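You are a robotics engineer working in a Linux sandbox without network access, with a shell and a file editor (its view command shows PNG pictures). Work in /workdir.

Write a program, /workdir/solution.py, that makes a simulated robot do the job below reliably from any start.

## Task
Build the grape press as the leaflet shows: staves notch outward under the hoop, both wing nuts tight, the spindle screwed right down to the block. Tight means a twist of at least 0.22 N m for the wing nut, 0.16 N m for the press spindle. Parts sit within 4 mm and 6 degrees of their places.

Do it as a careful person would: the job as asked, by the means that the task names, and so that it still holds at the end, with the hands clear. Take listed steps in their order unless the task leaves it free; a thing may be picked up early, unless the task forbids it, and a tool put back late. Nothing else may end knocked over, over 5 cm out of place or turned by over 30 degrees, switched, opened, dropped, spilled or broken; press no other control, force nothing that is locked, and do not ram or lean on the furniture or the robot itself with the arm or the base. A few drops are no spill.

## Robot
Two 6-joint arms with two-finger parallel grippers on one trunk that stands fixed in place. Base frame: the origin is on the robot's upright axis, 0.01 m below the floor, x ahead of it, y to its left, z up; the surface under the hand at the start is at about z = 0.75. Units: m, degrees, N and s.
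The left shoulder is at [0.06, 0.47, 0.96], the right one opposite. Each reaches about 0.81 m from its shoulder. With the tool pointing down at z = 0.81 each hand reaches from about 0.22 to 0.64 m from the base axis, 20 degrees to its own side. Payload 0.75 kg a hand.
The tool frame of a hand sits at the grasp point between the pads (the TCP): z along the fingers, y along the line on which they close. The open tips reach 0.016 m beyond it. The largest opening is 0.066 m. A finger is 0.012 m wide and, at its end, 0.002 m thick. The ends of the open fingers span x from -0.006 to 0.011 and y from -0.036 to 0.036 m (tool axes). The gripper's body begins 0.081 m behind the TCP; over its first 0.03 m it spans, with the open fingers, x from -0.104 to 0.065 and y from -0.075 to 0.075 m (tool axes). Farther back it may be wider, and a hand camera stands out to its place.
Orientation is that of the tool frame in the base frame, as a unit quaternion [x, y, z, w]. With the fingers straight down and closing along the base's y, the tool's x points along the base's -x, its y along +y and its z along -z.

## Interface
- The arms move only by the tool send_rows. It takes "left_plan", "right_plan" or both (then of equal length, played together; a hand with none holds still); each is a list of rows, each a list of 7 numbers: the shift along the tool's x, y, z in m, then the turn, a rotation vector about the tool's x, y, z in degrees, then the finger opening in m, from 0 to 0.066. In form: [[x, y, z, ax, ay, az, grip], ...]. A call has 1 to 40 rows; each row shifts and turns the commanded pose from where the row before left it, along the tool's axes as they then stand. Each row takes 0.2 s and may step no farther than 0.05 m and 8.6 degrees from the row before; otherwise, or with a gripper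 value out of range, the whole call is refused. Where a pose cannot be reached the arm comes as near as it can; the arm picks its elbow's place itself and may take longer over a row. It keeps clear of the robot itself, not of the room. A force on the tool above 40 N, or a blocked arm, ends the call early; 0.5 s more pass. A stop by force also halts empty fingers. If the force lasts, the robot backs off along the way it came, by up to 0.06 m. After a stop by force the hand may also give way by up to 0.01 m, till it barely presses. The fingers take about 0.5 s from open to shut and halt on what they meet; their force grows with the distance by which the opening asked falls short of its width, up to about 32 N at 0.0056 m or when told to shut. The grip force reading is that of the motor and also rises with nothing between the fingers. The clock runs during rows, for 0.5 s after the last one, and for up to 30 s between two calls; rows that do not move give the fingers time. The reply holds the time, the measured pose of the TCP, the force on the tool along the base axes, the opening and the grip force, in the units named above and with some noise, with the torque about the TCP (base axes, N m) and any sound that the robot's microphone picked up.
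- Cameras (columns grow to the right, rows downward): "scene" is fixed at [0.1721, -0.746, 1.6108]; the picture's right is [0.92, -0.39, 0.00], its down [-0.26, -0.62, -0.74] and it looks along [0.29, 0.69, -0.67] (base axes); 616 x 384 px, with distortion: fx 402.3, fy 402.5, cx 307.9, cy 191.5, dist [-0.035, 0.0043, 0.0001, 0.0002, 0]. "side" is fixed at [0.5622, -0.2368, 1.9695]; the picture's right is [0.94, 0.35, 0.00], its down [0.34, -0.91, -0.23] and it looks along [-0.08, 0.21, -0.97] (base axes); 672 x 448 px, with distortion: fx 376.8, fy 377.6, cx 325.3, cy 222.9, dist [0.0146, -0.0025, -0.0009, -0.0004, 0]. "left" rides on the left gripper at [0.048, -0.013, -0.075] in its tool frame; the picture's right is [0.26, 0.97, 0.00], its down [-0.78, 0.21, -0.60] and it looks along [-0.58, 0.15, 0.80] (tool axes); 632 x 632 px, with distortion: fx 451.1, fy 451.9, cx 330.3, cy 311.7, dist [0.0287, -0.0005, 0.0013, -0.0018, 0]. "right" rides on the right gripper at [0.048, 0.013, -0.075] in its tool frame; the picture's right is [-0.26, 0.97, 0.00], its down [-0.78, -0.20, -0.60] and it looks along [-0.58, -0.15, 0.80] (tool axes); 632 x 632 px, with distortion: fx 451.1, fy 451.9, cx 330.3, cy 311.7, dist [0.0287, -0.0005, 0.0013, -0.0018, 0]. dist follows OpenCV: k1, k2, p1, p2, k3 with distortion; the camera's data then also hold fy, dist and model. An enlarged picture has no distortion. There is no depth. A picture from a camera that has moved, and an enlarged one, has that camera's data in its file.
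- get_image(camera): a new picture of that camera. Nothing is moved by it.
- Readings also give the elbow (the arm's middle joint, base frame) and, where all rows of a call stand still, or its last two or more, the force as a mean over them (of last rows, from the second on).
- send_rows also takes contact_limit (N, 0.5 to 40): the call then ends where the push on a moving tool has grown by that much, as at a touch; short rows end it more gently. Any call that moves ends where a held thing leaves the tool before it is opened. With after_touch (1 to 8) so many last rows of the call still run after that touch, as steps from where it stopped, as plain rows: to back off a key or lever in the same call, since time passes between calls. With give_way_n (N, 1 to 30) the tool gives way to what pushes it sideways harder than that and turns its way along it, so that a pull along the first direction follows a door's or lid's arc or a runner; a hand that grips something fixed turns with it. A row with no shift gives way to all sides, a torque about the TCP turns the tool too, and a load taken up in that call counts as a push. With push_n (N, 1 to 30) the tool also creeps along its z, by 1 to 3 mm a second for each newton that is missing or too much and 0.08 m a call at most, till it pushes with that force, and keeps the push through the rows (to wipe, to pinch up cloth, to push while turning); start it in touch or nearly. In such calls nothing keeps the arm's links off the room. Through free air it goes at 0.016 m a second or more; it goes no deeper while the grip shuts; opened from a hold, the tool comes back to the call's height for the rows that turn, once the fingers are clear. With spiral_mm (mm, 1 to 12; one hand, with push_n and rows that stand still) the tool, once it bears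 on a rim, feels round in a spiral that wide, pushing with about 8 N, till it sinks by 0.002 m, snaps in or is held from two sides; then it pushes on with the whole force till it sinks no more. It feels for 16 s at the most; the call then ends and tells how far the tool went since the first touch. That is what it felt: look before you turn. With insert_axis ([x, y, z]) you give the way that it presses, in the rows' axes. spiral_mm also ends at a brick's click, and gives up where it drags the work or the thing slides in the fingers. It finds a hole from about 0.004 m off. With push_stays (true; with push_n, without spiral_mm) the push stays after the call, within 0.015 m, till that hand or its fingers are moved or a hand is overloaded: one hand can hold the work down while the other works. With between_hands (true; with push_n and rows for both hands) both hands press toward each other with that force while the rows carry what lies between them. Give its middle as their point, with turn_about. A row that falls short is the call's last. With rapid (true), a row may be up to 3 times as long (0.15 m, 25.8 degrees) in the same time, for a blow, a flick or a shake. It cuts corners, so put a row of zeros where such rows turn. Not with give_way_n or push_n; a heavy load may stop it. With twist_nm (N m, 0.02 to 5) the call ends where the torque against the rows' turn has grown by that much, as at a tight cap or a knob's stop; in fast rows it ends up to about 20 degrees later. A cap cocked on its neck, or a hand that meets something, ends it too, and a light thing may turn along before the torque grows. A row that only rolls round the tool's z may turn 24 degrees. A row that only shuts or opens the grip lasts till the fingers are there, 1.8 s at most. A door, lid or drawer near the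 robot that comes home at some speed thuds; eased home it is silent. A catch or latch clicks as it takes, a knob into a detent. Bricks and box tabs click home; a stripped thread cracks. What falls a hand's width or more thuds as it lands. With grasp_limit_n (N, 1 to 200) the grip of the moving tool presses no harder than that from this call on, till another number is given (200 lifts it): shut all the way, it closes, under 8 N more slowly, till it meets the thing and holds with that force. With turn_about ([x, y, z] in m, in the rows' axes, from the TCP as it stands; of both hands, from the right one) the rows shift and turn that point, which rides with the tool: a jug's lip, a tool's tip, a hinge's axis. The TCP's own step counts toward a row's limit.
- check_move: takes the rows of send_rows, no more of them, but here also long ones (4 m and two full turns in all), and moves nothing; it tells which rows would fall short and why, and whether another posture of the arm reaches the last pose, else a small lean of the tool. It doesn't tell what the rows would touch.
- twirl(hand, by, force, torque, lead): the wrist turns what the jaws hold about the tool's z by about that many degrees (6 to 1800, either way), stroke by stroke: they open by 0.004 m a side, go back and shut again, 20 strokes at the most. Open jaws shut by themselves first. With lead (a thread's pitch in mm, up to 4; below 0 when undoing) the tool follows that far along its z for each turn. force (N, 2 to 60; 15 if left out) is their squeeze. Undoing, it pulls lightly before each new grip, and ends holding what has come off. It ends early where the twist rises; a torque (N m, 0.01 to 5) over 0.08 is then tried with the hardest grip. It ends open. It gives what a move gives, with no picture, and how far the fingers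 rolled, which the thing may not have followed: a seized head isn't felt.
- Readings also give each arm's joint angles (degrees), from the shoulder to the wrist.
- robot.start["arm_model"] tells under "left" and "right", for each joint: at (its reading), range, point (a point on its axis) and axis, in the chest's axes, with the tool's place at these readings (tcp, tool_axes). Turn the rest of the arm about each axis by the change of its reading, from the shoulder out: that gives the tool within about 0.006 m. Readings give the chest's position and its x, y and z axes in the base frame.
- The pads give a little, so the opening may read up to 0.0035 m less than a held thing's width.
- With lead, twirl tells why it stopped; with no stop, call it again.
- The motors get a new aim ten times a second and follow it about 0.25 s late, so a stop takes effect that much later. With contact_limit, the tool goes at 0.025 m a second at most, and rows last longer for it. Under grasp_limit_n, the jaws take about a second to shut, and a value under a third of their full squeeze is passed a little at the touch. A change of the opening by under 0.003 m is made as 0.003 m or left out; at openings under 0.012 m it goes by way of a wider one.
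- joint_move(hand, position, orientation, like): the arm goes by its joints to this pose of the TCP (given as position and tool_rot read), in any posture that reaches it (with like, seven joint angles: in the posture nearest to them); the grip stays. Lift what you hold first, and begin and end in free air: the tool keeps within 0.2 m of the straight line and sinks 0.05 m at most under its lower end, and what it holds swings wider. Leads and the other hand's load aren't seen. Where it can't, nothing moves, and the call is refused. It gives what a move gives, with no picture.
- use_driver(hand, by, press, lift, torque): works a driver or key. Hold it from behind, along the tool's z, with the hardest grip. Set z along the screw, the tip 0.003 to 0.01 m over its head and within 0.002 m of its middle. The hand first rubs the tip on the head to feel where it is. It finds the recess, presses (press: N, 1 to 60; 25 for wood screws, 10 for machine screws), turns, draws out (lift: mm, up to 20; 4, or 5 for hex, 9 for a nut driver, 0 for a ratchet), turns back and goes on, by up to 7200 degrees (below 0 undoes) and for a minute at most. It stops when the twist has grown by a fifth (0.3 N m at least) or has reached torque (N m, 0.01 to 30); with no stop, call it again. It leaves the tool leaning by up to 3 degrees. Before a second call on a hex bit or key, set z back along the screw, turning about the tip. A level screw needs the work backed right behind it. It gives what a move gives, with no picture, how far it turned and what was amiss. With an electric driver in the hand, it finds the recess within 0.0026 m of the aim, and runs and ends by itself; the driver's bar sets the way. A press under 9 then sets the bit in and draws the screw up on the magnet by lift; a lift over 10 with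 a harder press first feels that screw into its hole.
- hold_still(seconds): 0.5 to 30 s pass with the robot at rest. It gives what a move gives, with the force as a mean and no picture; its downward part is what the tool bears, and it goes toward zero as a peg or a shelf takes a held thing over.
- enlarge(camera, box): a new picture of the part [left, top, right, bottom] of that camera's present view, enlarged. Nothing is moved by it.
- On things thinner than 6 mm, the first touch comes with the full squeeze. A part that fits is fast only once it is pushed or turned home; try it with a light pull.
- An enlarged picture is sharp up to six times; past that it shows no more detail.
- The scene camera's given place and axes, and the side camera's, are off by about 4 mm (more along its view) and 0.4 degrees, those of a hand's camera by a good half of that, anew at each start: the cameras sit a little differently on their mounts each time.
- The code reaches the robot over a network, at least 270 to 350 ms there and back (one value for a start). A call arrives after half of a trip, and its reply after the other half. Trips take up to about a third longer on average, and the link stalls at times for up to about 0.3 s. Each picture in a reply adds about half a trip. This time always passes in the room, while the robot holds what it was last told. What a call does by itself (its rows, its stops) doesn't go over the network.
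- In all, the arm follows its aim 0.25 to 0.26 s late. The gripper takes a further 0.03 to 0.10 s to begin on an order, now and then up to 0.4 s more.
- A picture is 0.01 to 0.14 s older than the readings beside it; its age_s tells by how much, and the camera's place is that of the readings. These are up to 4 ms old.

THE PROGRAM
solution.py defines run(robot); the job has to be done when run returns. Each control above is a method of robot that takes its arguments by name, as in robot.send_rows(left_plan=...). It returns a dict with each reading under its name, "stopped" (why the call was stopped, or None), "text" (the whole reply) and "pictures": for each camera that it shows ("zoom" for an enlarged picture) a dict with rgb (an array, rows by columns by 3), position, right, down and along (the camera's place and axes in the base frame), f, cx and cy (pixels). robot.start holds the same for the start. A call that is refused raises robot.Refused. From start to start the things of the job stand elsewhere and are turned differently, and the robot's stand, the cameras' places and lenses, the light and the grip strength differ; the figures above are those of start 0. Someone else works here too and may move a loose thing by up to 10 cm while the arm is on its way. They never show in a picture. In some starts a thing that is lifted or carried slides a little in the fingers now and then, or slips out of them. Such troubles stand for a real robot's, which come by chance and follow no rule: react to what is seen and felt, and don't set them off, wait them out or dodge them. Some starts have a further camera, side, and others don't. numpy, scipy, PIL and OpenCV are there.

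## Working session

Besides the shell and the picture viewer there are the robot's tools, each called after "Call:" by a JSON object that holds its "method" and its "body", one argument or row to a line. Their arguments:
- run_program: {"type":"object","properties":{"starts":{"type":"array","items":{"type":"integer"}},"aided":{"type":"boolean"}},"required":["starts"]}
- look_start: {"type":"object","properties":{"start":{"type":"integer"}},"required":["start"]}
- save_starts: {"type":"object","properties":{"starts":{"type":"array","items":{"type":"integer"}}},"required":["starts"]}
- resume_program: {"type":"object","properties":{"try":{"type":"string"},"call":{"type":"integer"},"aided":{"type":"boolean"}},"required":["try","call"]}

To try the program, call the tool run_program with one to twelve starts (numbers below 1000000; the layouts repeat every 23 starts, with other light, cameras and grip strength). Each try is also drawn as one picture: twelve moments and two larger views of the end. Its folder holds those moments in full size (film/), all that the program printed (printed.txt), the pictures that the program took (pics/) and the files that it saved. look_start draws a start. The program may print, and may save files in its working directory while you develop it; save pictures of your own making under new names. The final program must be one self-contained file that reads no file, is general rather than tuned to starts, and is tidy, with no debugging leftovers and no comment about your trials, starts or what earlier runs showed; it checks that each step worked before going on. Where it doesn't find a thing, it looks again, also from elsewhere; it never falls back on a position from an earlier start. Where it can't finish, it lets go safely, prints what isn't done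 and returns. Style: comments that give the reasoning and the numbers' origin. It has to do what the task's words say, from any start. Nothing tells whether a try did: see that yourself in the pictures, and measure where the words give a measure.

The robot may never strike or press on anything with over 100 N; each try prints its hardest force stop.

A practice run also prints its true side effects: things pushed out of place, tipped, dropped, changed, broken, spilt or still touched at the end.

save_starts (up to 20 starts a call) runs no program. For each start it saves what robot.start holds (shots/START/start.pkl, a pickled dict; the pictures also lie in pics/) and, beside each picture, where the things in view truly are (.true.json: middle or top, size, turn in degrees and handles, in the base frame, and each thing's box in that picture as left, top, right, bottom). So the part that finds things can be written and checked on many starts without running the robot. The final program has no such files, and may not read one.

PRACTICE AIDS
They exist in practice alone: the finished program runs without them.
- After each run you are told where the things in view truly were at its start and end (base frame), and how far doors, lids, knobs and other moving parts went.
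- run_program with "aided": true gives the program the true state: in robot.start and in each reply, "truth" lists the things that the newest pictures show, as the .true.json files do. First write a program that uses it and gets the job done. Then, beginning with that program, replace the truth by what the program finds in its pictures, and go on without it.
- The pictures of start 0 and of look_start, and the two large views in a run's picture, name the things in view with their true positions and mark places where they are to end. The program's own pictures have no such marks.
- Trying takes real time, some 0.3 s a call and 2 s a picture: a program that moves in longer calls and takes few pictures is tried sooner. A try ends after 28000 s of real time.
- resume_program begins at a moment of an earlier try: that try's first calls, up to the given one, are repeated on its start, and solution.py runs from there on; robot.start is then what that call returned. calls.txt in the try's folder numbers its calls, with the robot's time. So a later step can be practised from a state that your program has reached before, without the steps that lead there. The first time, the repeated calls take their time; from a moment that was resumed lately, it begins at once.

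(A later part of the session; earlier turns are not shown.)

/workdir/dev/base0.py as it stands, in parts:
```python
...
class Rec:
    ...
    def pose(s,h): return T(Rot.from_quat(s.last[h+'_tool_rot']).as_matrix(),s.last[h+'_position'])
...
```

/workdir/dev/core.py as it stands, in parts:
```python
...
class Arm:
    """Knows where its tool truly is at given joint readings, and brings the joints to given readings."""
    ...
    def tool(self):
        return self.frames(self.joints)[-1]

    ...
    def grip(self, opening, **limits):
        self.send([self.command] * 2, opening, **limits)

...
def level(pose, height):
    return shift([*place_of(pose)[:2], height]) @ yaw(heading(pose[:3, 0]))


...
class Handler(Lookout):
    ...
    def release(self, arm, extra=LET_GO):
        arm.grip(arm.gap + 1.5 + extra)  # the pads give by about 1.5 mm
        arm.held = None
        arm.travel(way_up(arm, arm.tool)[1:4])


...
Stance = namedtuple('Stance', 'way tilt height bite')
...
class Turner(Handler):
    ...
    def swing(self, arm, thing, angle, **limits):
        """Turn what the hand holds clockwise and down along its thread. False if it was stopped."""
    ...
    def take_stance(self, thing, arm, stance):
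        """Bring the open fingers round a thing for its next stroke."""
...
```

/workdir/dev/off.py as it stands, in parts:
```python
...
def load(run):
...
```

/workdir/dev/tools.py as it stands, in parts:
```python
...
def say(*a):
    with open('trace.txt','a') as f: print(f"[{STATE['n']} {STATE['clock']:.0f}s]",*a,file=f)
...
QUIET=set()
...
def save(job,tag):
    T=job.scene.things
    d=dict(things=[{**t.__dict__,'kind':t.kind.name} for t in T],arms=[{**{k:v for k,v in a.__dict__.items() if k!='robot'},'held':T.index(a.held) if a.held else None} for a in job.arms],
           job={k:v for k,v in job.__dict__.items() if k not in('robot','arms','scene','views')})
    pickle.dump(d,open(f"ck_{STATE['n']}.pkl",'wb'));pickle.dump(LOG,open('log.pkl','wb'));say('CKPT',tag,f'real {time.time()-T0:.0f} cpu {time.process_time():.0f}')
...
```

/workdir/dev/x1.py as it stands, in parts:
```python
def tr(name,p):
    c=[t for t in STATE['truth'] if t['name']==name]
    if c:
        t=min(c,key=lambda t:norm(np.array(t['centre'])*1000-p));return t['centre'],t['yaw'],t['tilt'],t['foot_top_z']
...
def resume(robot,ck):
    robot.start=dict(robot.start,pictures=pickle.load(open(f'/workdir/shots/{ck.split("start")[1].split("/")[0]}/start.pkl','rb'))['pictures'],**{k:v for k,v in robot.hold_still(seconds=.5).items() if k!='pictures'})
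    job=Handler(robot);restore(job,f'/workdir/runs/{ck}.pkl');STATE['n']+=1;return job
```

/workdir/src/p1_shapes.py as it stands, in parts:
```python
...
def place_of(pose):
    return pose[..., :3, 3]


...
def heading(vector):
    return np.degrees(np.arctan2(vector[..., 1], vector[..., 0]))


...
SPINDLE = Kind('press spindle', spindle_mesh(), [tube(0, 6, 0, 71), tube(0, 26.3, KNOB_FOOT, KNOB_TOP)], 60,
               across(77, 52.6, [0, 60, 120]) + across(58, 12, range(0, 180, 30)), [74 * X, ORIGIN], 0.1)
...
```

```bash
cd /workdir; cat src/p6_job.py src/p7_screw.py; echo -----; cat dev/tools.py dev/x1.py dev/x2.py dev/build.py dev/ed.py; cat dev/tr.sh
```

```text
# ---------------------------------------------------------------------------------------------
# Taking and placing
# ---------------------------------------------------------------------------------------------

def above(pose, height):
    return shift(height * Z) @ pose


def misfit(kind, pose, seat):
    """How far a pose is from a seat: sideways, upward, in lean and in turn."""
    off = inv(seat) @ pose
    return np.array([norm((place_of(pose) - place_of(seat))[:2]), pose[2, 3] - seat[2, 3], lean(off),
                     abs(wrap(heading(off[:3, 0]), kind.period)) if kind.period else 0])


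class Handler(Lookout):
    """Takes parts and puts them down."""

    def close_views(self, arm, thing):
        """The hand's picture and, for a thing at the press, the fixed cameras', all set true on the press base."""
        views, base = [arm.look()], self.scene.base
        if norm((thing.middle - base.middle)[:2]) < 140:
            width = 2.4 * thing.kind.mesh.radius + 40
            views += filter(None, [self.enlarged(camera, thing.middle, width) for camera in self.fixed])
            for view in views:
                fit = refine([view], [base.body], self.middle, [1, 1, 1, 0.2, 0.2, 0.2],
                             self.scene.bodies(base, thing) + [thing.body])
                if fit.support > 0.45 and fit.count > 60:
                    if view is views[0]:
                        arm.sight(view, fit, self.middle)
                        arm.calibrate()
                    view.pose = inv(fit.move) @ view.pose
        return views

    def inspect(self, arm, thing, near, span):
        """Look at a thing from close by and correct its pose. False if it is not there."""
        for tool in itertools.islice(self.scene.viewpoints(arm, thing.body, near), 0, 12, 6):
            self.go(arm, tool, WIDE_OPEN)
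            if self.check_place([arm.look()], thing, span):
                return True
        return False

    def check_place(self, views, thing, span):
        fit = locate(views, [thing.body], shift(thing.middle), [span, span, 0, 0, 0, span],
                     [span / 2, span / 2, 0.7, 0.3, 0.3, span / 2], self.scene.bodies(thing))
        found = fit.support > SEEN and fit.count > 25
        if found:
            thing.pose = fit.move @ thing.pose
        return found

    def check_hold(self, arm):
        """See how a thing sits in the fingers now. False if it is gone."""
        thing = arm.held
        thing.pose = arm.tool @ arm.in_hand
        views, others = self.close_views(arm, thing), self.scene.bodies()
        # It can slide between the pads and swing about the closing line; the rest is nearly fixed.
        frame, freedom = arm.tool @ shift(TIP), np.array([1, 0.4, 1, 0.7, 2, 0.7])
        fit = locate(views, [thing.body], frame, np.zeros(6), freedom, others)
        wide = locate(views, [thing.body], frame, [8, 0, 8, 4, 20, 4], 5 * freedom, others)
        fit = wide if wide.support > fit.support + 0.08 else fit
        thing.pose = fit.move @ thing.pose
        arm.in_hand = inv(arm.tool) @ thing.pose
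        return fit.support > SEEN and arm.gap > 1

    def take(self, thing, carry):
        """Pinch a thing and lift it a little. False if it was not there, or did not come along."""
        arm = carry.arm
        self.go(arm, above(thing.pose @ carry.grasp, 32), carry.width + STRADDLE)
        for height, span in ((27, 6), (0, 3)):
            arm.settle(above(thing.pose @ carry.grasp, height), within=(2, 3, 2))
            if not self.check_place([arm.look()], thing, span):
                return False
        arm.settle(thing.pose @ carry.grasp, within=(1, 1, 1.5))
        arm.grip(0)
        arm.held, arm.in_hand = thing, inv(arm.tool) @ thing.pose
        arm.travel(way_up(arm, arm.tool, place_of(arm.in_hand))[1:4])
        return self.check_hold(arm)

    def bring(self, arm, pose, within):
        arm.settle(pose @ inv(arm.in_hand), place_of(arm.in_hand), within)

    def lower(self, arm, pose, step):
        """Take the held thing down towards a pose; gives how much too high it stays."""
        arm.follow(arm.line(arm.tool, pose @ inv(arm.in_hand), step))
        return (arm.tool @ arm.in_hand)[2, 3] - pose[2, 3]

    def put(self, arm, seat, depth):
        """Lower the held thing into a seat whose last so many mm are a close fit. False if it won't go in.

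        The arm lands within about 1 mm of its aim, which is more than some seats leave, so the thing
        pecks lightly at places round the aim till it sinks in.
        """
        thing = arm.held
        self.go(arm, above(seat, depth + 22) @ inv(arm.in_hand))
        for attempt in range(14):
            self.bring(arm, above(seat, depth + (5 if attempt else 12)), (2, 3, 2))
            if not self.check_hold(arm):
                return False
            aim = shift(apply(yaw(137.5 * attempt), 0.5 * np.sqrt(max(attempt - 2, 0)) * X)) @ seat
            self.bring(arm, above(aim, depth + 2), (0.5, 1.2, 0.8) if depth else (1, 2, 1))
            if not depth or self.lower(arm, above(aim, depth - 7), 1.5) < 4:
                self.lower(arm, above(seat, -4), 3)
                if not self.check_hold(arm):
                    return False
                if (misfit(thing.kind, thing.pose, seat) < [3, 2.5, 5, 5]).all():
                    return True
        return False

    def release(self, arm, extra=LET_GO):
        arm.grip(arm.gap + 1.5 + extra)  # the pads give by about 1.5 mm
        arm.held = None
        arm.travel(way_up(arm, arm.tool)[1:4])


# ---------------------------------------------------------------------------------------------
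# Turning threads
# ---------------------------------------------------------------------------------------------

# pitch: mm a turn. torque: what the task calls tight. opening: lets the fingers pass round it.
# holds: (heading of the closing line on the thing, how far off that may be, height on its axis,
# how far the fingertips go past that point).
Thread = namedtuple('Thread', 'pitch torque opening holds')
THREADS = {NUT: Thread(1.5, 0.22, 58, [(90, 15, 10, 3), (0, 15, 17, 8)]),
           SPINDLE: Thread(6, 0.16, WIDE_OPEN, [(0, 90, 79, 6)])}
WAYS, TILTS = np.meshgrid(np.arange(0, -360, -5), np.arange(-70, 71, 5))
# The tool as for aimed(), with its fingertips by bite past a height on the thread's axis.
Stance = namedtuple('Stance', 'way tilt height bite')


def stance_tools(thing, stances):
    way, tilt, height, bite = np.moveaxis(np.array(stances, float), -1, 0)
    return aimed(place_of(thing.pose) + np.multiply.outer(height, Z), way, tilt) @ shift(np.multiply.outer(bite, Z))


def evenly(path, step):
    """The postures of a fine path between which no joint goes much farther than step."""
    gone = np.r_[0, np.cumsum(abs(np.diff(path, axis=0)).max(1))]
    return path[np.searchsorted(gone, np.linspace(0, gone[-1], int(gone[-1] / step) + 2)[1:] - 1e-9)]


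class Turner(Handler):
    """Screws wing nuts and the spindle down."""

    def swings(self, arm, thing, tools, bearable=3):
        """For tools that stand 5 degrees apart along their rows, how far the hand can swing on from each."""
        joints = arm.solve(tools)
        free = (strain(joints) < bearable) & (arm.burden(joints, 0) < STALL - 0.8)
        if free.any():
            dots = apply(tools[free], hand_dots(THREADS[thing.kind].opening))
            free[free] = room(dots, self.scene.others(thing), HAND_SLACK).min(0) > 1
        return 5 * np.cumprod([np.roll(free, -k, -1) for k in range(37)], 0)[1:].sum(0)

    def best_stroke(self, thing, arm_now, stance_now):
        """The arm, the stance to start from and the angle of the longest stroke on a thing as it stands."""
        best = 0, None, None, 0
        for arm, (line, leeway, height, bite) in itertools.product(self.arms, THREADS[thing.kind].holds):
            stances = np.stack(np.broadcast_arrays(WAYS, TILTS, height, bite), -1)
            angles = self.swings(arm, thing, stance_tools(thing, stances))
            askew = abs(wrap(WAYS + 90 - heading(thing.pose[:3, 0]) - line, 180))
            worth = (angles > 0) * (askew <= leeway) * (100 + angles - 8 * askew / leeway - abs(TILTS - 30) / 10)
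            worth = worth * (np.where(abs(TILTS - stance_now.tilt) < 20, 1, 0.9) if arm is arm_now else 0.8)
            k = np.unravel_index(worth.argmax(), worth.shape)
            if worth[k] > best[0]:
                best = worth[k], arm, Stance(*stances[k]), angles[k]
        if not best[0]:
            raise Trouble(f'no hand can swing round the {thing.kind.name}')
        return best[1:]

    def check_thread(self, views, thing):
        """See how high a thing is on its thread and how it is turned. False if it is not upright on it."""
        fit = locate(views, [thing.body], thing.pose, [0, 0, 3, 0, 0, thing.kind.period / 2],
                     [0.4, 0.4, 2, 0.2, 0.2, 90], self.scene.bodies(thing))
        if fit.support > SEEN:
            pose = fit.move @ thing.pose
            thing.pose = level(pose, pose[2, 3])
        return fit.support > SEEN

    def swing(self, arm, thing, angle, **limits):
        """Turn what the hand holds clockwise and down along its thread. False if it was stopped."""
        angles, start = np.arange(angle + 1.0), arm.tool
        moves = shift(np.outer(-angles / 360 * THREADS[thing.kind].pitch, Z)) @ yaw(-angles, place_of(thing.pose))
        through = arm.follow(evenly(arm.solve(moves @ start), 5), **limits)
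        gone = -heading((arm.tool @ inv(start))[:3, 0])
        thing.pose = moves[abs(wrap(angles - gone)).argmin()] @ thing.pose
        return through

    def swing_back(self, arm, thing, stance, new):
        path = arm.solve(stance_tools(thing, np.linspace(stance, new._replace(
            way=stance.way + wrap(new.way - stance.way - 120) + 120), 90)))
        return path if in_reach(path, 3).all() else None

    def take_stance(self, thing, arm, stance):
        """Bring the open fingers round a thing for its next stroke."""
        opening = THREADS[thing.kind].opening
        for _ in range(3):
            old_arm, old = arm, stance
            arm, stance, angle = self.best_stroke(thing, arm, stance)
            path = self.swing_back(arm, thing, old, stance) if arm is old_arm and abs(old.tilt - stance.tilt) < 20 else None
            if path is None:
                self.go(arm, above(stance_tools(thing, stance), 25), opening)
            else:
                arm.travel(evenly(path, 7), opening)
            arm.settle(stance_tools(thing, stance), within=(2, 2, 3))
            expected = thing.pose
            if not self.check_thread([arm.look()], thing):
                raise Trouble(f'the {thing.kind.name} is off its thread')
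            if thing.kind is SPINDLE or misfit(thing.kind, thing.pose, expected)[3] < 8:
                break
        arm.settle(stance_tools(thing, stance), within=(2, 2, 3))
        return arm, stance, angle

    def start_thread(self, arm, mouth):
        """Set the held thing on the mouth of its thread and give it a first stroke. False if it won't catch."""
        thing = arm.held
        self.go(arm, above(mouth, 22) @ inv(arm.in_hand))
        for _ in range(4):
            self.bring(arm, above(mouth, 8), (2, 3, 2))
            if not self.check_hold(arm):
                return False
            self.bring(arm, above(mouth, 2), (0.6, 1.2, 1))
            self.lower(arm, above(mouth, -4), 1.5)
            arm.follow([arm.joints], press=2)
            thing.pose = level(mouth, (arm.tool @ arm.in_hand)[2, 3])
            self.swing(arm, thing, self.swings(arm, thing, yaw(WAYS[0], place_of(mouth)) @ arm.tool, 6)[0], press=2)
            # A pull of 2 or 3 N: a thing that has caught holds the hand down.
            low = arm.tool
            arm.follow(arm.line(low, above(low, 9), 3))
            if not self.check_hold(arm):
                return False
            if (misfit(thing.kind, thing.pose, mouth)[:3] < [2.5, 0, 5]).all():
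                arm.follow([arm.joints + [0, 0.2, 0, 0, 0, 0]])
                return True
            self.go(arm, above(mouth, 12) @ inv(arm.in_hand))
        return False
-----
# ---- development layer: logging and overlays ----
import pickle, time, os, sys, traceback
np.set_printoptions(suppress=True,linewidth=200,precision=1)
LOG=[];T0=time.time();STATE={'n':0,'clock':0,'truth':[],'k':0}
class Rec:
    def __init__(s,robot):
        s.r=robot;s.start=robot.start;s.Refused=robot.Refused;LOG.append(('start',{},dict(robot.start),0));STATE['truth']=robot.start.get('truth',[])
    def __getattr__(s,n):
        if n.startswith('_'): raise AttributeError(n)
        def f(**k):
            r=getattr(s.r,n)(**k);STATE['n']+=1;STATE['clock']=r.get('clock',STATE['clock']);STATE['last']=r
            if r.get('truth'): STATE['truth']=r['truth']
            q=dict(r);q['pictures']={c:{a:b for a,b in p.items() if a!='rgb'} for c,p in r['pictures'].items()}
            LOG.append((n,k,q,STATE['n']))
            extra=[l for l in r['text'].split('\n') if not l.startswith(('clock','left_','right_','left joints','right joints','chest','taken','stops so far'))]
            if extra and n not in('get_image','enlarge'): say('  !',n,' | '.join(extra)[:400])
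            return r
        return f
def say(*a):
    with open('trace.txt','a') as f: print(f"[{STATE['n']} {STATE['clock']:.0f}s]",*a,file=f)
def draw(v,bodies,others=(),col=(0,255,0),im=None):
    if im is None: im=v.rgb.copy()
    if len(bodies):
        p,n=v.outline(bodies,others,4)
        for u in v.project(p): im[int(round(u[1])),int(round(u[0]))]=col
    return im
def snap(tag,views,bodies=(),others=()):
    STATE['k']+=1
    for i,v in enumerate(views): cv2.imwrite(f"d{STATE['n']:04d}_{STATE['k']:03d}_{tag}{i}.jpg",draw(v,bodies,others)[...,::-1],[cv2.IMWRITE_JPEG_QUALITY,92,cv2.IMWRITE_JPEG_SAMPLING_FACTOR,cv2.IMWRITE_JPEG_SAMPLING_FACTOR_444])
_locate=locate
def locate(views,bodies,frame,span,doubt,others=(),**k):
    f=_locate(views,bodies,frame,span,doubt,others,**k);tag=sys._getframe(1).f_code.co_name
    if tag not in QUIET:
        say('   ',tag,f'sup {f.support:.2f} n {f.count}',untwist(inv(frame)@f.move@frame),'sd',np.sqrt(np.diag(inv(f.sureness+np.diag(1/np.square(doubt,dtype=float))))))
        snap(tag,views,[(m,f.move@p) for m,p in bodies],others)
    return f
QUIET=set()
KINDS={k.name:k for k in(BASE,PLATE,STAVE,HOOP,BLOCK,BEAM,NUT,SPINDLE)}
def truth_things(job):
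    for t in LOG[0][2]['truth']:
        k=KINDS.get(t['name'])
        if k:
            th=Thing(k,shift([t['centre'][0]*1000,t['centre'][1]*1000,job.scene.table])@yaw(t['yaw']+(90 if k in(HOOP,BEAM) else 0))@k.rests[0]);th.rest=k.rests[0];job.scene.things.append(th)
def save(job,tag):
    T=job.scene.things
    d=dict(things=[{**t.__dict__,'kind':t.kind.name} for t in T],arms=[{**{k:v for k,v in a.__dict__.items() if k!='robot'},'held':T.index(a.held) if a.held else None} for a in job.arms],
           job={k:v for k,v in job.__dict__.items() if k not in('robot','arms','scene','views')})
    pickle.dump(d,open(f"ck_{STATE['n']}.pkl",'wb'));pickle.dump(LOG,open('log.pkl','wb'));say('CKPT',tag,f'real {time.time()-T0:.0f} cpu {time.process_time():.0f}')
def restore(job,path):
    d=pickle.load(open(path,'rb'));T=[];K={k.name:k for k in globals().values() if isinstance(k,Kind)}
    for t in d['things']:
        th=Thing(K[t['kind']],t['pose']);th.__dict__.update({**t,'kind':K[t['kind']]});T.append(th)
    job.scene=Scene(job.arms,T[0]);job.scene.things=T;job.__dict__.update(d['job'])
    for a,x in zip(job.arms,d['arms']):
        now=a.joints;a.__dict__.update({**x,'held':None if x['held'] is None else T[x['held']]});say('resume diff',now-a.joints);a.joints=now
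    STATE['n']=int(path.split('_')[-1][:-4])
def guarded(f):
    def run(robot):
        try: f(Rec(robot))
        except Exception: say(traceback.format_exc());print(traceback.format_exc()[-600:])
        finally: pickle.dump(LOG,open('log.pkl','wb'));say('END',f'real {time.time()-T0:.0f} cpu {time.process_time():.0f}')
    return run
def tr(name,p):
    c=[t for t in STATE['truth'] if t['name']==name]
    if c:
        t=min(c,key=lambda t:norm(np.array(t['centre'])*1000-p));return t['centre'],t['yaw'],t['tilt'],t['foot_top_z']
_settle=Arm.settle
def settle(s,tool,point=TIP,*a,**k):
    n=STATE['n'];r=_settle(s,tool,point,*a,**k);say('   settle',r,STATE['n']-n,-s.error(tool,point),'q',s.joints);return r
Arm.settle=settle
_lower=Handler.lower
def lower(s,arm,pose,step):
    r=_lower(s,arm,pose,step);say('   lower',untwist(inv(pose)@arm.tool@arm.in_hand));return r
Handler.lower=lower
_misfit=misfit
def misfit(*a):
    r=_misfit(*a);say('   misfit',r);return r
def move(job,things,goals,depth,gc=0,keep=False):
    for i in range(4):
        c,th=min(((job.scene.plan(t,goals,gc),t) for t in things),key=lambda x:x[0].cost if x[0] else 1e9);things=[th]
        ok=job.inspect(c.arm,th,c.arm.solve(th.pose@c.grasp),20);c=job.scene.plan(th,goals,gc)
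        say('TAKE',th.kind.name,ok,c.arm.name,c.width,apply(c.grasp,TIP),'cost',round(c.cost,1),'goal',c.goal,'at',th.middle,tr(th.kind.name,th.middle))
        ok=job.take(th,c);say('held',ok,'gap',c.arm.gap);assert ok
        c=job.scene.plan(th,goals,gc);say('PUT',c.goal,round(c.cost,1),untwist(c.target))
        if keep and c.goal is not None: return c
        ok=job.put(c.arm,c.target,0 if c.goal is None else depth);assert ok
        job.release(c.arm,STRADDLE if c.goal is None else LET_GO);job.check_place(job.close_views(c.arm,th),th,4);say('LEFT',untwist(inv(c.target)@th.pose),tr(th.kind.name,th.middle))
        if c.goal is not None: th.seat=c.target;save(job,th.kind.name);return c
def fixtures(job):
    sc=job.scene;P=sc.base.pose;t=[t for t in STATE['all'] if t['name']=='leaflet']
    sc.things+=[Thing(RACK,P@shift([0,310,0])),Thing(HOLDER,P@shift([55,-345,0])),Thing(LEAFLET,P@shift([190,0,0]))]
def spindle(job):
    th=[t for t in job.scene.things if t.kind is SPINDLE][0];V=[job.enlarged(c,th.middle,200) for c in job.fixed]
    f=max((locate(V,[(SPINDLE.mesh,p)],shift(th.middle),[20,20,0,0,0,15],[20,20,3,1,1,15],job.scene.bodies(th))._replace(sureness=p) for p in yaw(np.arange(0,360,30),th.middle)@th.pose),key=lambda f:f.support)
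    th.pose=f.move@f.sureness
def resume(robot,ck):
    robot.start=dict(robot.start,pictures=pickle.load(open(f'/workdir/shots/{ck.split("start")[1].split("/")[0]}/start.pkl','rb'))['pictures'],**{k:v for k,v in robot.hold_still(seconds=.5).items() if k!='pictures'})
    job=Handler(robot);restore(job,f'/workdir/runs/{ck}.pkl');STATE['n']+=1;return job
@guarded
def run(robot):
    global Handler;Handler=Turner
    job=resume(robot,'019_start22/ck_'+os.environ.get('CK','154'));P=job.scene.base.pose
    ring=lambda z,step,y=0:P@shift([0,y,z])@yaw(np.arange(0,360,step))
    th=[t for t in job.scene.things if t.kind is SPINDLE][0];c=move(job,[th],ring(COLLAR_TOP+BOSS_TOP,10),0,keep=True);arm=c.arm;axis=place_of(c.target);job.target=c.target;save(job,'held')
    ok=job.start_thread(arm,c.target);say('started',ok,tr(th.kind.name,axis));assert ok
    job.release(arm,14);save(job,'started');st=Stance(0,999,0,0);Arm.settle=_settle;bad=0
    for i in range(60):
        arm,st,S=job.take_stance(th,arm,st);z=th.pose[2,3]-axis[2];y0=tr(th.kind.name,axis)[1];QUIET.add('check_thread')
        if z<-33: job.st=tuple(st);save(job,'low')
        arm.grip(0);g=arm.gap;ok=job.swing(arm,th,S);t=tr(th.kind.name,axis);d=(y0-t[1]+30)%360-30
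        say('S',S,np.array(st),round(z,1),int(ok),d,round(g),round(arm.gap),t[3][0],int(100*arm.torque[2]))
        st=st._replace(way=heading(arm.tool[:3,1])-90);arm.grip(66)
        bad+=d<S-30
        if bad>2: break
import sys,glob
src=''.join(open(f).read() for f in sorted(glob.glob('/workdir/src/p*.py')))
open('/workdir/dev/core.py','w').write(src)
for f in sys.argv[1:]: src+='\n\n'+open('/workdir/dev/'+f+'.py').read()
open('/workdir/solution.py','w').write(src)
compile(src,'solution.py','exec')
def sub(f,a,b,n=1):
    import glob
    f=glob.glob('/workdir/src/'+f+'*.py')[0] if '/' not in f else f
    s=open(f).read();assert s.count(a)>=1 and (n==0 or s.count(a)==n),(f,s.count(a),a[:80]);open(f,'w').write(s.replace(a,b))
def between(f,a,z,b):
    "replace from the start of a up to (not including) z"
    import glob
    f=glob.glob('/workdir/src/'+f+'*.py')[0] if '/' not in f else f
    s=open(f).read();assert s.count(a)==1,(f,s.count(a),a);i=s.index(a);j=s.index(z,i+1) if z else len(s);open(f,'w').write(s[:i]+b+s[j:])
#!/bin/bash
# trace of a run from call $2 to $3, compact
awk -v a=${2:-0} -v b=${3:-99999} '{n=substr($1,2)+0; if($1!~/^\[/ || (n>=a && n<=b)) print}' /workdir/runs/$1/trace.txt | sed -E 's/ sd \[[^]]*\]//; s/ [0-9]+s\]/]/; s/ +/ /g; s/\[ /[/g; s/ \]/]/g' | cut -c1-${4:-170}
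```

```bash
cd /workdir; ls runs; ls shots/9/pics; cat dev/mont.py; cat dev/plantest.py; python3 dev/mont.py /tmp/m.png 2 800 shots/9/pics/*side.png shots/9/pics/*scene.png shots/20/pics/*side.png shots/20/pics/*scene.png
```

```text
002_start1
004_start0
005_start22
007_start0
008_start0
008_start13
008_start22
009_start9
010_start13
011_start0
011_start13
011_start22
011_start9
012_start0
012_start13
013_start0
013_start13
014_start0
015_start13
016_start13
017_start13
018_start13
019_start0
019_start13
019_start22
019_start9
020_start0
021_start0
022_start0
023_start22
000_left.json
000_left.png
000_left.true.json
000_right.json
000_right.png
000_right.true.json
000_scene.json
000_scene.png
000_scene.true.json
000_side.json
000_side.png
000_side.true.json
import sys
from PIL import Image, ImageDraw
import os
def mont(files,out,cols=3,w=None,label=True):
    ims=[Image.open(f).convert('RGB') if isinstance(f,str) else Image.fromarray(f) for f in files]
    if w: ims=[im.resize((w,int(im.height*w/im.width)),Image.LANCZOS) for im in ims]
    W=max(i.width for i in ims);H=max(i.height for i in ims)
    M=Image.new('RGB',(W*min(cols,len(ims)),H*((len(ims)+cols-1)//cols)))
    for k,im in enumerate(ims):
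        if label and isinstance(files[k],str): ImageDraw.Draw(im).text((3,3),os.path.basename(files[k]),fill=(0,255,255))
        M.paste(im,((k%cols)*W,(k//cols)*H))
    M.save(out)
if __name__=='__main__':
    mont(sys.argv[4:],sys.argv[1],int(sys.argv[2]),int(sys.argv[3]) or None)
from off import *
LAY=pickle.load(open('/workdir/dev/layouts.pkl','rb'))
KINDS={k.name:k for k in(PLATE,STAVE,HOOP,BLOCK,BEAM,NUT,SPINDLE)}
st=pickle.load(open('/workdir/shots/0/start.pkl','rb'))
def make(s):
    arms=[Arm(Fake(st),h) for h in('left','right')];P=LAY[s]['press'];sc=Scene(arms,Thing(BASE,P))
    for t in LAY[s]['things']:
        k=KINDS.get(t['name'])
        if k:
            th=Thing(k,shift([t['centre'][0]*1000,t['centre'][1]*1000,sc.table])@yaw(t['yaw']+(90 if k in(HOOP,BEAM) else 0))@k.rests[0]);sc.things.append(th)
    return sc
def desc(c,th):
    f=lambda T:f"{np.degrees(np.arctan2(-T[2,0],-T[2,2])):.0f}"
    return f"{c.arm.name[0]}{c.width:.0f}{'t' if apply(c.grasp,TIP)[2]>85 else ''}/{f(th.pose@c.grasp)}"+(f">{f(c.target@c.grasp)}" if th.kind is SPINDLE else '')
def do(sc,th,goals,gc=0):
    o=''
    for i in range(3):
        c=sc.plan(th,goals,gc)
        if c is None: th.pose=goals[np.argmin(gc)];th.seat=th.pose;return o+'FAIL',int(np.argmin(gc))
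        o+=desc(c,th)+(f'({c.cost:.0f})' if i==0 else '')+('+' if c.goal is None else '');th.pose=c.target
        if c.goal is not None: th.seat=th.pose;return o,c.goal
if __name__=='__main__':
  for s in map(int,sys.argv[1:]):
    t=time.time();sc=make(s);P=sc.base.pose;get=lambda k:[t for t in sc.things if t.kind is k and t.seat is None]
    ring=lambda z,step,y=0:P@shift([0,y,z])@yaw(np.arange(0,360,step))
    o=['P '+do(sc,get(PLATE)[0],ring(50,15))[0]+' S']
    pk=P@yaw(np.arange(8)*45)@shift([STAVE_RADIUS,0,32]);rest=sc.pocket_costs(pk);bits=0;o[0]+=f'[{rest[0]:.0f}]'
    for i in range(8):
        gc=np.array([np.inf if bits>>k&1 else rest[bits|1<<k] for k in range(8)]);gc-=gc.min();lim=np.inf;best=get(STAVE)[0]
        for th in get(STAVE):
            c=sc.plan(th,pk,gc,lim)
            if c: lim=c.cost;best=th
        d,k=do(sc,best,pk,gc);bits|=1<<k;o.append(f'{k}:{d}')
    for n,k,g in(('H',HOOP,ring(113,180)),('B',BLOCK,ring(61,15)),('Be',BEAM,ring(161.3,180)),('N',NUT,ring(186,15,105)),('N',NUT,ring(186,15,-105)),('Sp',SPINDLE,ring(181,15))): o.append(n+' '+do(sc,get(k)[0],g)[0])
    print(s,f'{time.time()-t:.0f}s',' '.join(o),flush=True)
```

View /tmp/m.png

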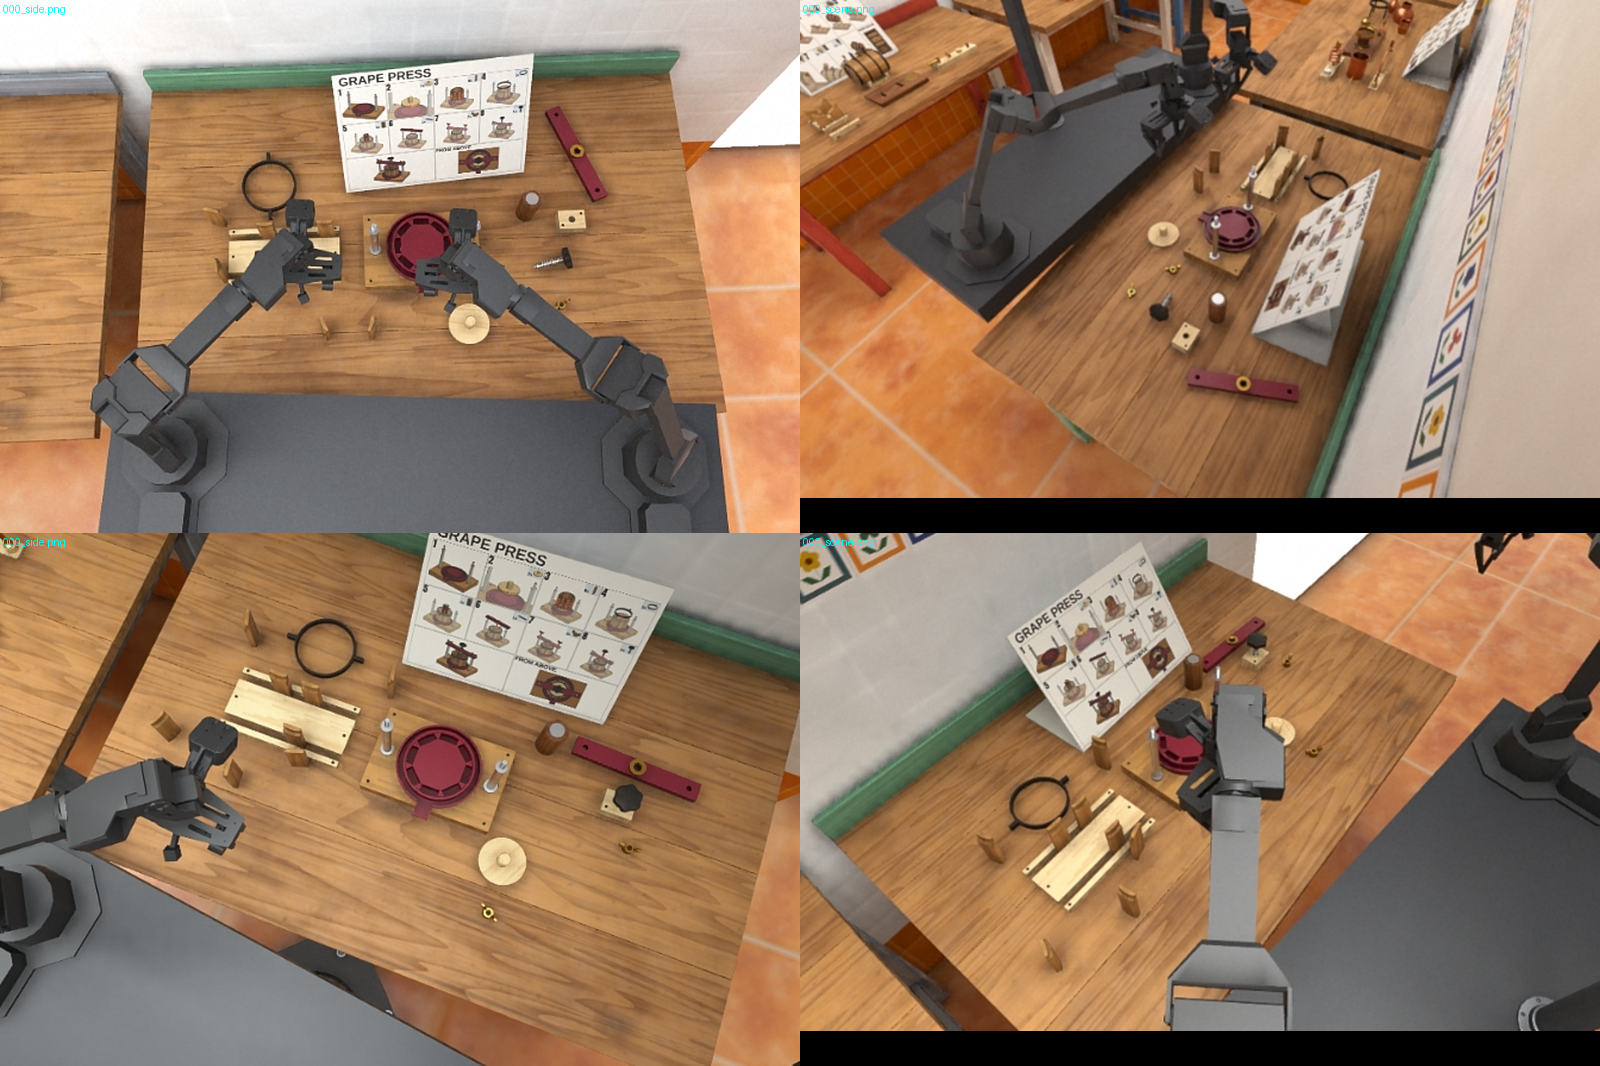

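```bash
cd /workdir; cat dev/off.py; cat > /tmp/s.py <<'E'
import pickle,numpy as np
np.set_printoptions(suppress=True,linewidth=200,precision=0)
L=pickle.load(open('/workdir/dev/layouts.pkl','rb'))
D={}
for s in range(23):
    for t in L[s]['things']: D.setdefault(t['name'],[]).append([s,*np.array(t['centre'])*1000])
for n,v in D.items():
    v=np.array(v);r=np.hypot(v[:,1]-60,abs(v[:,2])-470)
    print(n,len(v),v[:,1:3].min(0),v[:,1:3].max(0),'r',r.min().round(),[(int(v[k,0]),int(r[k])) for k in np.argsort(-r)[:6]])
print([(s,*L[s]['press'][:2,3].round().astype(int).tolist()) for s in range(23)])
E
python3 /tmp/s.py; dev/tr.sh 022_start0 0 9999 150 | tail -32
```

```text
"offline helpers"
import sys,pickle,glob,os,time,json
sys.path.insert(0,'/workdir/dev')
from core import *
import core
from mont import mont
np.set_printoptions(suppress=True,linewidth=200,precision=2)
def draw(v,bodies,others=(),k=1,col=(0,255,0),im=None):
    if im is None:
        im=v.rgb.copy();im[v.free==0,2]|=96;im=cv2.resize(im,None,fx=k,fy=k,interpolation=cv2.INTER_CUBIC)
    if len(bodies):
        p,n=v.outline(bodies,others,4/k)
        for u in (v.project(p)+.5)*k-.5: im[int(round(u[1])),int(round(u[0]))]=col
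    return im
def load(run):
    "list of (call, kwargs, state, picture)"
    run='/workdir/runs/'+run
    L=pickle.load(open(run+'/log.pkl','rb'));fs=sorted((f for f in glob.glob(run+'/pics/*.png') if not os.path.basename(f).startswith('000')),key=lambda f:int(os.path.basename(f).split('_')[0]))
    P=[];last={}
    for n,k,q,i in L:
        last.update(q)
        for c,p in q.get('pictures',{}).items():
            if n=='start': continue
            p.update(file=fs[len(P)],cam=k['camera'],zoom=c=='zoom',state=dict(last),call=i);P.append(p)
    return L,P
def pic(p): return {**p,'rgb':cv2.imread(p['file'])[...,::-1].copy()}
class Fake:
    def __init__(s,start): s.start=start
    def get_image(s,camera): return {'pictures':{camera:pic(s.p)}}
def handview(arm,p):
    arm.robot=Fake(None);arm.robot.p=p;arm.read(p['state']);return arm.look()
class Run:
    "views of a run with the calibration of one of its checkpoints"
    def __init__(s,run,ck=None):
        s.L,s.P=load(run);cks=sorted(glob.glob(f'/workdir/runs/{run}/ck_*.pkl'),key=lambda f:int(f.split('_')[-1][:-4]))
        s.ck=pickle.load(open(cks[-1] if ck is None else f'/workdir/runs/{ck}.pkl' if isinstance(ck,str) else f'/workdir/runs/{run}/ck_{ck}.pkl','rb'))
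        st=pickle.load(open('/workdir/shots/0/start.pkl','rb'));s.arms={h:Arm(Fake(st),h) for h in('left','right')}
        for a,x in zip(s.arms.values(),s.ck['arms']): a.faults=x['faults'];a.mount=x['mount'];a.sightings=x['sightings']
        s.base=s.ck['things'][0]['pose'];s.truth=s.L[0][2].get('truth')
    def view(s,call):
        p=[p for p in s.P if p['call']==call][0]
        if p['cam'] in s.arms and not p['zoom']: return handview(s.arms[p['cam']],p)
        v=View(pic(p));v.pose=s.ck['job']['fixes'][p['cam']]@v.pose;return v
def show(ims,cols=3,w=640,out='/tmp/m.png'):
    ims=[cv2.resize(i,(w,int(i.shape[0]*w/i.shape[1])),interpolation=cv2.INTER_AREA) if i.shape[1]!=w else i for i in ims];rows=[]
    for k in range(0,len(ims),cols):
        r=ims[k:k+cols];h=max(i.shape[0] for i in r);row=np.zeros((h,w*cols,3),np.uint8)
        for j,i in enumerate(r): row[:i.shape[0],j*w:j*w+w]=i
        rows.append(row)
    cv2.imwrite(out,np.vstack(rows)[...,::-1])
def fitparams(make,p,views,reaches=(8,5,3,2,2),sd=None):
    "make(p,k) -> (bodies,others) for view k; Gauss-Newton on edges, by finite differences of nearest edge"
    p=np.array(p,float);p0=p.copy();sd=np.full(len(p),20.) if sd is None else np.array(sd,float)
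    def ends(b): return np.concatenate([m.edges[:,:2]@q[:3,:3].T+q[:3,3] for m,q in b])
    for reach in reaches:
        Js=[];os_=[];cs=[]
        for k,v in enumerate(views):
            b,o=make(p,k);pts,n=v.outline(b,o,5)
            if not len(pts): continue
            off,c=v.match(pts,n,reach);E=ends(b);d=E[:,1]-E[:,0]
            t=np.clip(((pts[:,None]-E[:,0])*d).sum(2)/((d*d).sum(1)+1e-9),0,1);e=norm(E[:,0]+t[...,None]*d-pts[:,None],axis=2).argmin(1);t=t[np.arange(len(e)),e][:,None]
            J=[]
            for i in range(len(p)):
                E2=ends(make(p+np.eye(len(p))[i]*.05,k)[0]);J.append(((v.project(E2[e,0]*(1-t)+E2[e,1]*t)-v.project(E[e,0]*(1-t)+E[e,1]*t))*n).sum(1)/.05)
            Js.append(np.array(J).T);os_.append(off);cs.append(c)
        J,off,c=map(np.concatenate,(Js,os_,cs));s=np.zeros(len(p))
        for _ in range(6):
            m=off-J@s;W=J.T*c/(1+(4*m/reach)**2);s=np.linalg.solve(W@J+np.diag(1/sd**2),W@off-(p-p0)/sd**2)
        p=p+s
    print('sup',np.mean(c*(abs(m)<1)).round(2),'p',p,'sd',np.sqrt(np.diag(inv(W@J+np.diag(1/sd**2)))));return p
oak stave 184 [264.  25.] [753. 543.] r 261.0 [(20, 749), (7, 721), (14, 712), (22, 696), (0, 686), (2, 679)]
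iron hoop 23 [604. 104.] [750. 369.] r 553.0 [(18, 748), (2, 746), (20, 709), (3, 708), (6, 703), (17, 700)]
pressing plate 23 [ 238. -617.] [646. -58.] r 198.0 [(21, 684), (3, 629), (20, 521), (15, 510), (2, 496), (0, 489)]
pressing block 23 [ 395. -359.] [ 769. -106.] r 398.0 [(20, 760), (13, 683), (2, 639), (12, 636), (1, 631), (11, 625)]
press beam 23 [ 408. -623.] [ 799. -252.] r 350.0 [(20, 745), (11, 714), (9, 712), (2, 706), (15, 704), (19, 700)]
wing nut 46 [ 279. -559.] [ 648. -171.] r 237.0 [(20, 590), (1, 539), (15, 536), (6, 529), (5, 488), (17, 471)]
press spindle 23 [ 451. -460.] [ 713. -197.] r 414.0 [(20, 661), (18, 626), (11, 623), (5, 610), (6, 549), (8, 545)]
leaflet 1 [734. -16.] [734. -16.] r 813.0 [(4, 812)]
copper coil 2 [392. 899.] [521. 998.] r 542.0 [(14, 700), (18, 542)]
[(0, 509, 56), (1, 528, -29), (2, 548, -132), (3, 485, -96), (4, 487, -7), (5, 489, 99), (6, 531, 3), (7, 535, 8), (8, 515, -91), (9, 507, -9), (10, 505, 34), (11, 565, -28), (12, 527, -104), (13, 495, -27), (14, 515, -50), (15, 562, -32), (16, 487, -66), (17, 535, 35), (18, 551, -140), (19, 556, -60), (20, 622, -21), (21, 516, -29), (22, 511, -4)]
[363] 59 58.4 59.0 40.6 31.8 [52 -11 51] [-10 -17 1]
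[364] 62 61.0 61.0 40.6 32.2 [42 -3 68] [-12 -21 0]
[365] 65 63.4 62.0 40.6 32.6 [23 -4 67] [-12 -20 0]
[366] 68 66.5 62.0 40.9 31.6 [12 -15 60] [-13 -19 0]
[367] 71 70.5 62.0 40.9 32.2 [51 -5 52] [-13 -22 0]
[368] 74 73.0 62.0 40.9 31.9 [31 -28 62] [-13 -23 0]
[369] 77 75.7 63.0 40.9 32.3 [19 -27 69] [-13 -22 0]
[370] 80 78.5 63.0 40.9 32.4 [18 -27 70] [-15 -25 0]
[371] 83 81.8 63.0 40.6 32.3 [41 -28 72] [-13 -23 0]
[372] 86 85.0 63.0 40.6 32.1 [39 -6 52] [-15 -25 0]
[380] misfit [0.6 -0.1 0. 71.4]
[386] misfit [1. 0. 0. 1.6]
[388] 3 2.3 0.0 18.0 31.9 [-31 11 54] [21 13 1]
[389] 6 5.4 0.0 18.0 31.7 [-14 27 43] [20 11 1]
[390] 9 8.4 0.0 18.0 31.6 [-11 39 43] [19 10 2]
[391] 12 11.4 0.0 17.7 31.7 [-17 40 42] [17 9 1]
[392] 15 14.9 0.0 17.7 32.5 [-10 50 40] [15 8 2]
[393] 18 17.9 0.0 17.7 31.9 [-19 47 32] [16 7 2]
[394] 21 20.7 0.0 17.4 32.0 [-16 51 25] [17 9 2]
[395] 24 23.7 0.0 17.1 31.8 [-21 51 30] [15 8 2]
[396] 27 26.4 0.0 17.1 32.1 [-26 56 32] [15 8 2]
[397] 30 29.4 0.0 17.1 32.2 [-23 41 28] [17 11 1]
[398] 33 32.4 0.0 17.1 31.8 [-27 51 27] [13 8 2]
[399] 36 35.7 0.0 17.4 31.9 [-13 55 49] [16 9 2]
[400] 39 38.2 2.0 17.7 32.3 [-23 72 70] [16 9 4]
[401] 42 41.0 4.0 18.0 32.0 [-1 46 57] [-4 -5 1]
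[402] 45 43.8 6.0 18.3 32.2 [43 3 57] [-8 -11 1]
[403] 48 46.9 6.0 19.1 32.8 [41 -4 74] [-8 -11 0]
[404] 51 50.1 7.0 20.0 31.8 [8 31 60] [-4 -7 4]
[405] 54 53.1 8.0 20.6 32.0 [60 0 81] [-9 -14 0]
[410] misfit [0.5 0.1 0. 0.7]
[410] END real 498 cpu 2
```

```bash
cd /workdir; cat > dev/x2.py <<'E'
@guarded
def run(robot):
    global Handler;Handler=Turner
    job=resume(robot,'023_start22/ck_242');P=job.scene.base.pose
    th=[t for t in job.scene.things if t.kind is SPINDLE][0];arm=job.arms[1];th.pose=level(th.pose,P[2,3]+161.5);axis=place_of(th.pose)
    st=Stance(0,999,0,0);Arm.settle=_settle;bad=0
    for i in range(30):
        arm,st,S=job.take_stance(th,arm,st);z=th.pose[2,3]-P[2,3];y0=tr(th.kind.name,axis)[1]
        if i>1: QUIET.add('check_thread')
        arm.grip(0);g=arm.gap
        if z<152.6:
            job.st=tuple(st);save(job,'low');o=[]
            for k in range(S//6):
                ok=job.swing(arm,th,6);t=tr(th.kind.name,axis);o.append(f'{(y0-t[1]+30)%360-30:.0f}/{arm.gap:.1f}/{100*arm.torque[2]:.0f}')
                if not ok: break
            say(' '.join(o))
        else: ok=job.swing(arm,th,S)
        t=tr(th.kind.name,axis);d=(y0-t[1]+30)%360-30
        say('S',arm.name[0],S,np.array(st),round(z,1),int(ok),d,round(g),round(arm.gap),t[3][0],t[2],int(100*arm.torque[2]))
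        st=st._replace(way=heading(arm.tool[:3,1])-90);arm.grip(66)
        bad+=d<S-30
        if bad>1: break
    job.release(arm,14)
E
python3 dev/build.py tools x1 x2; grep -c . runs/023_start22/calls.txt; sed -n 240,246p runs/023_start22/calls.txt | cut -c1-100; grep CKPT runs/023_start22/trace.txt
```

```text
246
240 394.9 s send_rows
241 396.3 s send_rows
242 398.2 s send_rows
243 400.8 s send_rows
244 402.6 s send_rows
245 403.9 s send_rows
246 404.2 s get_image
[166 286s] CKPT held real 221 cpu 1
[242 398s] CKPT started real 348 cpu 5
```

Call:
{"method": "resume_program", "body": {
  "try": "023_start22",
  "call": 242,
  "aided": true
}}

```text
start 22: the program ran to its end; ended at 1080 s after 265 calls; force stops 1, the hardest at 40 N; side effects: none; picture: runs/024_start22/film.png
truly, at the start (base frame, m): oak stave middle [0.477, 0.451, 0.791], turned 153.0 degrees; oak stave middle [0.365, 0.335, 0.791], turned 99.0 degrees; oak stave middle [0.369, 0.22, 0.791], turned -88.0 degrees; oak stave middle [0.438, 0.211, 0.791], turned -5.0 degrees; oak stave middle [0.753, 0.404, 0.791], turned -91.0 degrees; oak stave middle [0.583, 0.342, 0.791], turned 175.0 degrees; oak stave middle [0.578, 0.277, 0.791], turned 175.0 degrees; oak stave middle [0.378, 0.141, 0.791], turned -76.0 degrees; iron hoop middle [0.689, 0.29, 0.75], turned -5.0 degrees; pressing plate middle [0.308, -0.079, 0.764], turned -36.0 degrees; pressing block middle [0.55, -0.153, 0.786], turned 78.0 degrees; press beam middle [0.631, -0.379, 0.754], turned 108.0 degrees; wing nut middle [0.339, -0.248, 0.755], turned 89.0 degrees; wing nut middle [0.428, -0.494, 0.755], turned 136.0 degrees; press spindle middle [0.451, -0.333, 0.761], turned -173.0 degrees
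truly, at the end (base frame, m): oak stave middle [0.477, 0.451, 0.791], turned 153.0 degrees; oak stave middle [0.365, 0.335, 0.791], turned 99.0 degrees; oak stave middle [0.369, 0.22, 0.791], turned -88.0 degrees; oak stave middle [0.438, 0.211, 0.791], turned -5.0 degrees; oak stave middle [0.753, 0.404, 0.791], turned -91.0 degrees; oak stave middle [0.583, 0.342, 0.791], turned 175.0 degrees; oak stave middle [0.578, 0.277, 0.791], turned 175.0 degrees; oak stave middle [0.378, 0.141, 0.791], turned -76.0 degrees; iron hoop middle [0.689, 0.29, 0.75], turned -5.0 degrees; pressing plate middle [0.512, 0.005, 0.818], turned -36.0 degrees; pressing block middle [0.513, 0.005, 0.852], turned -12.0 degrees; press beam middle [0.51, 0.004, 0.919], turned 85.0 degrees; wing nut middle [0.339, -0.248, 0.755], turned 89.0 degrees; wing nut middle [0.428, -0.494, 0.755], turned 136.0 degrees; press spindle middle [0.51, 0.004, 0.936], turned -141.0 degrees; leaflet middle [0.745, -0.021, 0.876], turned -92.0 degrees
```

```bash
cd /workdir; dev/tr.sh 024_start22 0 9999 260 | tail -42
```

```text
[257] check_thread sup 0.46 n 252 [0.7 -0.1 2. -0.2 0.1 -2.6]
[260] S r 105 [-260 55 79 6] 160.7 1 105.0 50 50 0.905 0 37
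[263] check_thread sup 0.47 n 242 [-0.3 0.4 0.4 0.1 -0.2 1.8]
[266] S r 105 [-260 55 79 6] 159.4 1 105.0 51 51 0.904 0 40
[272] S r 105 [-260 55 79 6] 158.8 1 105.0 50 50 0.904 0 34
[278] S r 105 [-260 55 79 6] 158.2 1 106.0 51 51 0.903 0 39
[284] S r 105 [-260 55 79 6] 157.5 1 105.0 50 50 0.903 0 38
[290] S r 105 [-260 55 79 6] 157.3 1 106.0 51 51 0.902 0 35
[296] S r 105 [-260 55 79 6] 156.7 1 104.0 50 50 0.902 0 36
[302] S r 105 [-260 55 79 6] 156.4 1 106.0 51 51 0.901 0 34
[308] S r 105 [-260 55 79 6] 155.9 1 105.0 50 50 0.9 0 42
[314] S r 105 [-260 55 79 6] 155.2 1 105.0 51 51 0.9 0 32
[320] S r 105 [-260 55 79 6] 154.5 1 105.0 50 50 0.899 0 38
[326] S r 105 [-260 55 79 6] 153.9 1 106.0 51 51 0.899 0 39
[332] S r 105 [-260 55 79 6] 153.1 1 105.0 50 50 0.898 0 36
[338] S r 105 [-260 55 79 6] 152.8 1 106.0 51 51 0.898 0 36
[342] CKPT low real 454 cpu 4
[359] 5/50.6/39 11/50.6/39 16/50.6/34 22/50.6/34 27/50.6/32 32/50.6/30 38/50.6/24 44/50.6/18 49/50.4/3 55/50.1/12 61/50.1/18 66/50.1/22 72/50.1/30 78/50.1/32 84/50.1/32 90/50.1/36 96/50.1/40
[359] S r 105 [-260 55 79 6] 152.4 1 96.0 51 50 0.897 0 40
[363] CKPT low real 494 cpu 4
[380] 5/51.1/39 10/51.1/31 15/51.1/37 20/51.1/36 26/51.1/30 31/51.1/29 37/51.1/27 42/51.1/23 48/51.1/13 54/51.1/2 60/51.1/19 66/51.1/27 72/51.1/28 78/51.1/32 84/51.1/34 90/50.8/34 95/50.8/41
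[380] S r 105 [-260 55 79 6] 152.0 1 95.0 51 51 0.896 4 41
[384] CKPT low real 534 cpu 5
[401] 5/51.1/37 10/51.1/29 16/51.1/33 21/51.1/30 27/51.1/32 32/51.1/34 38/51.1/27 44/51.1/20 50/51.1/3 55/51.1/9 61/51.1/14 67/51.1/24 74/51.1/25 80/51.1/26 86/51.1/33 92/51.1/36 98/51.1/33
[401] S r 105 [-260 55 79 6] 151.3 1 98.0 51 51 0.895 2 33
[405] CKPT low real 573 cpu 5
[422] 5/50.4/40 11/50.4/30 16/50.1/28 22/50.1/33 28/50.1/34 33/50.1/29 39/50.1/28 45/50.1/14 51/50.1/10 57/50.1/0 63/49.9/18 69/49.9/23 74/49.9/27 81/49.9/34 87/49.9/27 93/49.9/35 99/49.9/35
[422] S r 105 [-260 55 79 6] 150.9 1 99.0 50 50 0.894 4 35
[426] CKPT low real 618 cpu 5
[443] 6/50.4/36 11/50.4/37 16/50.4/31 22/50.4/30 27/50.4/30 32/50.4/27 38/50.4/26 43/50.4/16 49/50.1/4 55/50.1/10 61/50.1/23 67/50.1/26 73/50.1/29 79/50.1/28 86/50.1/18 92/50.1/36 98/50.1/34
[443] S r 105 [-260 55 79 6] 150.3 1 98.0 50 50 0.895 0 34
[447] CKPT low real 662 cpu 6
[464] 5/51.1/37 11/51.1/33 16/51.1/33 22/51.1/33 27/51.1/29 33/51.1/29 39/51.1/24 45/51.1/17 51/51.1/-1 56/51.1/13 62/51.1/15 69/51.1/30 74/50.8/44 80/50.8/52 86/50.8/61 92/50.8/64 94/50.6/53
[464] S r 105 [-260 55 79 6] 149.8 1 94.0 51 51 0.894 2 53
[468] CKPT low real 705 cpu 6
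[485] 0/51.1/94 0/50.1/61 0/49.9/79 0/49.9/112 0/49.9/98 0/49.0/63 -1/48.3/67 -1/48.1/97 -1/47.4/75 -1/46.7/87 -1/47.4/120 -1/46.7/73 -1/46.5/117 -1/46.2/103 -1/45.5/79 -1/44.2/69 -1/42.1/30
[485] S r 105 [-260 55 79 6] 149.6 1 -1.0 51 42 0.892 7 30
[489] CKPT low real 748 cpu 6
[504] ! send_rows stopped in row 4 (right hand): the held thing left the tool; the commanded pose is now the measured one
[504] 0/50.8/93 0/49.9/65 0/49.9/79 0/49.7/102 0/49.2/42 0/48.3/67 0/47.6/56 -1/46.7/64 -1/46.5/69 -1/46.5/75 -1/46.0/76 -1/45.1/57 -1/43.5/75 -1/41.2/58 0/0.0/8
[504] S r 105 [-260 55 79 6] 149.5 0 0.0 51 0 0.893 5 8
[507] END real 785 cpu 6
```

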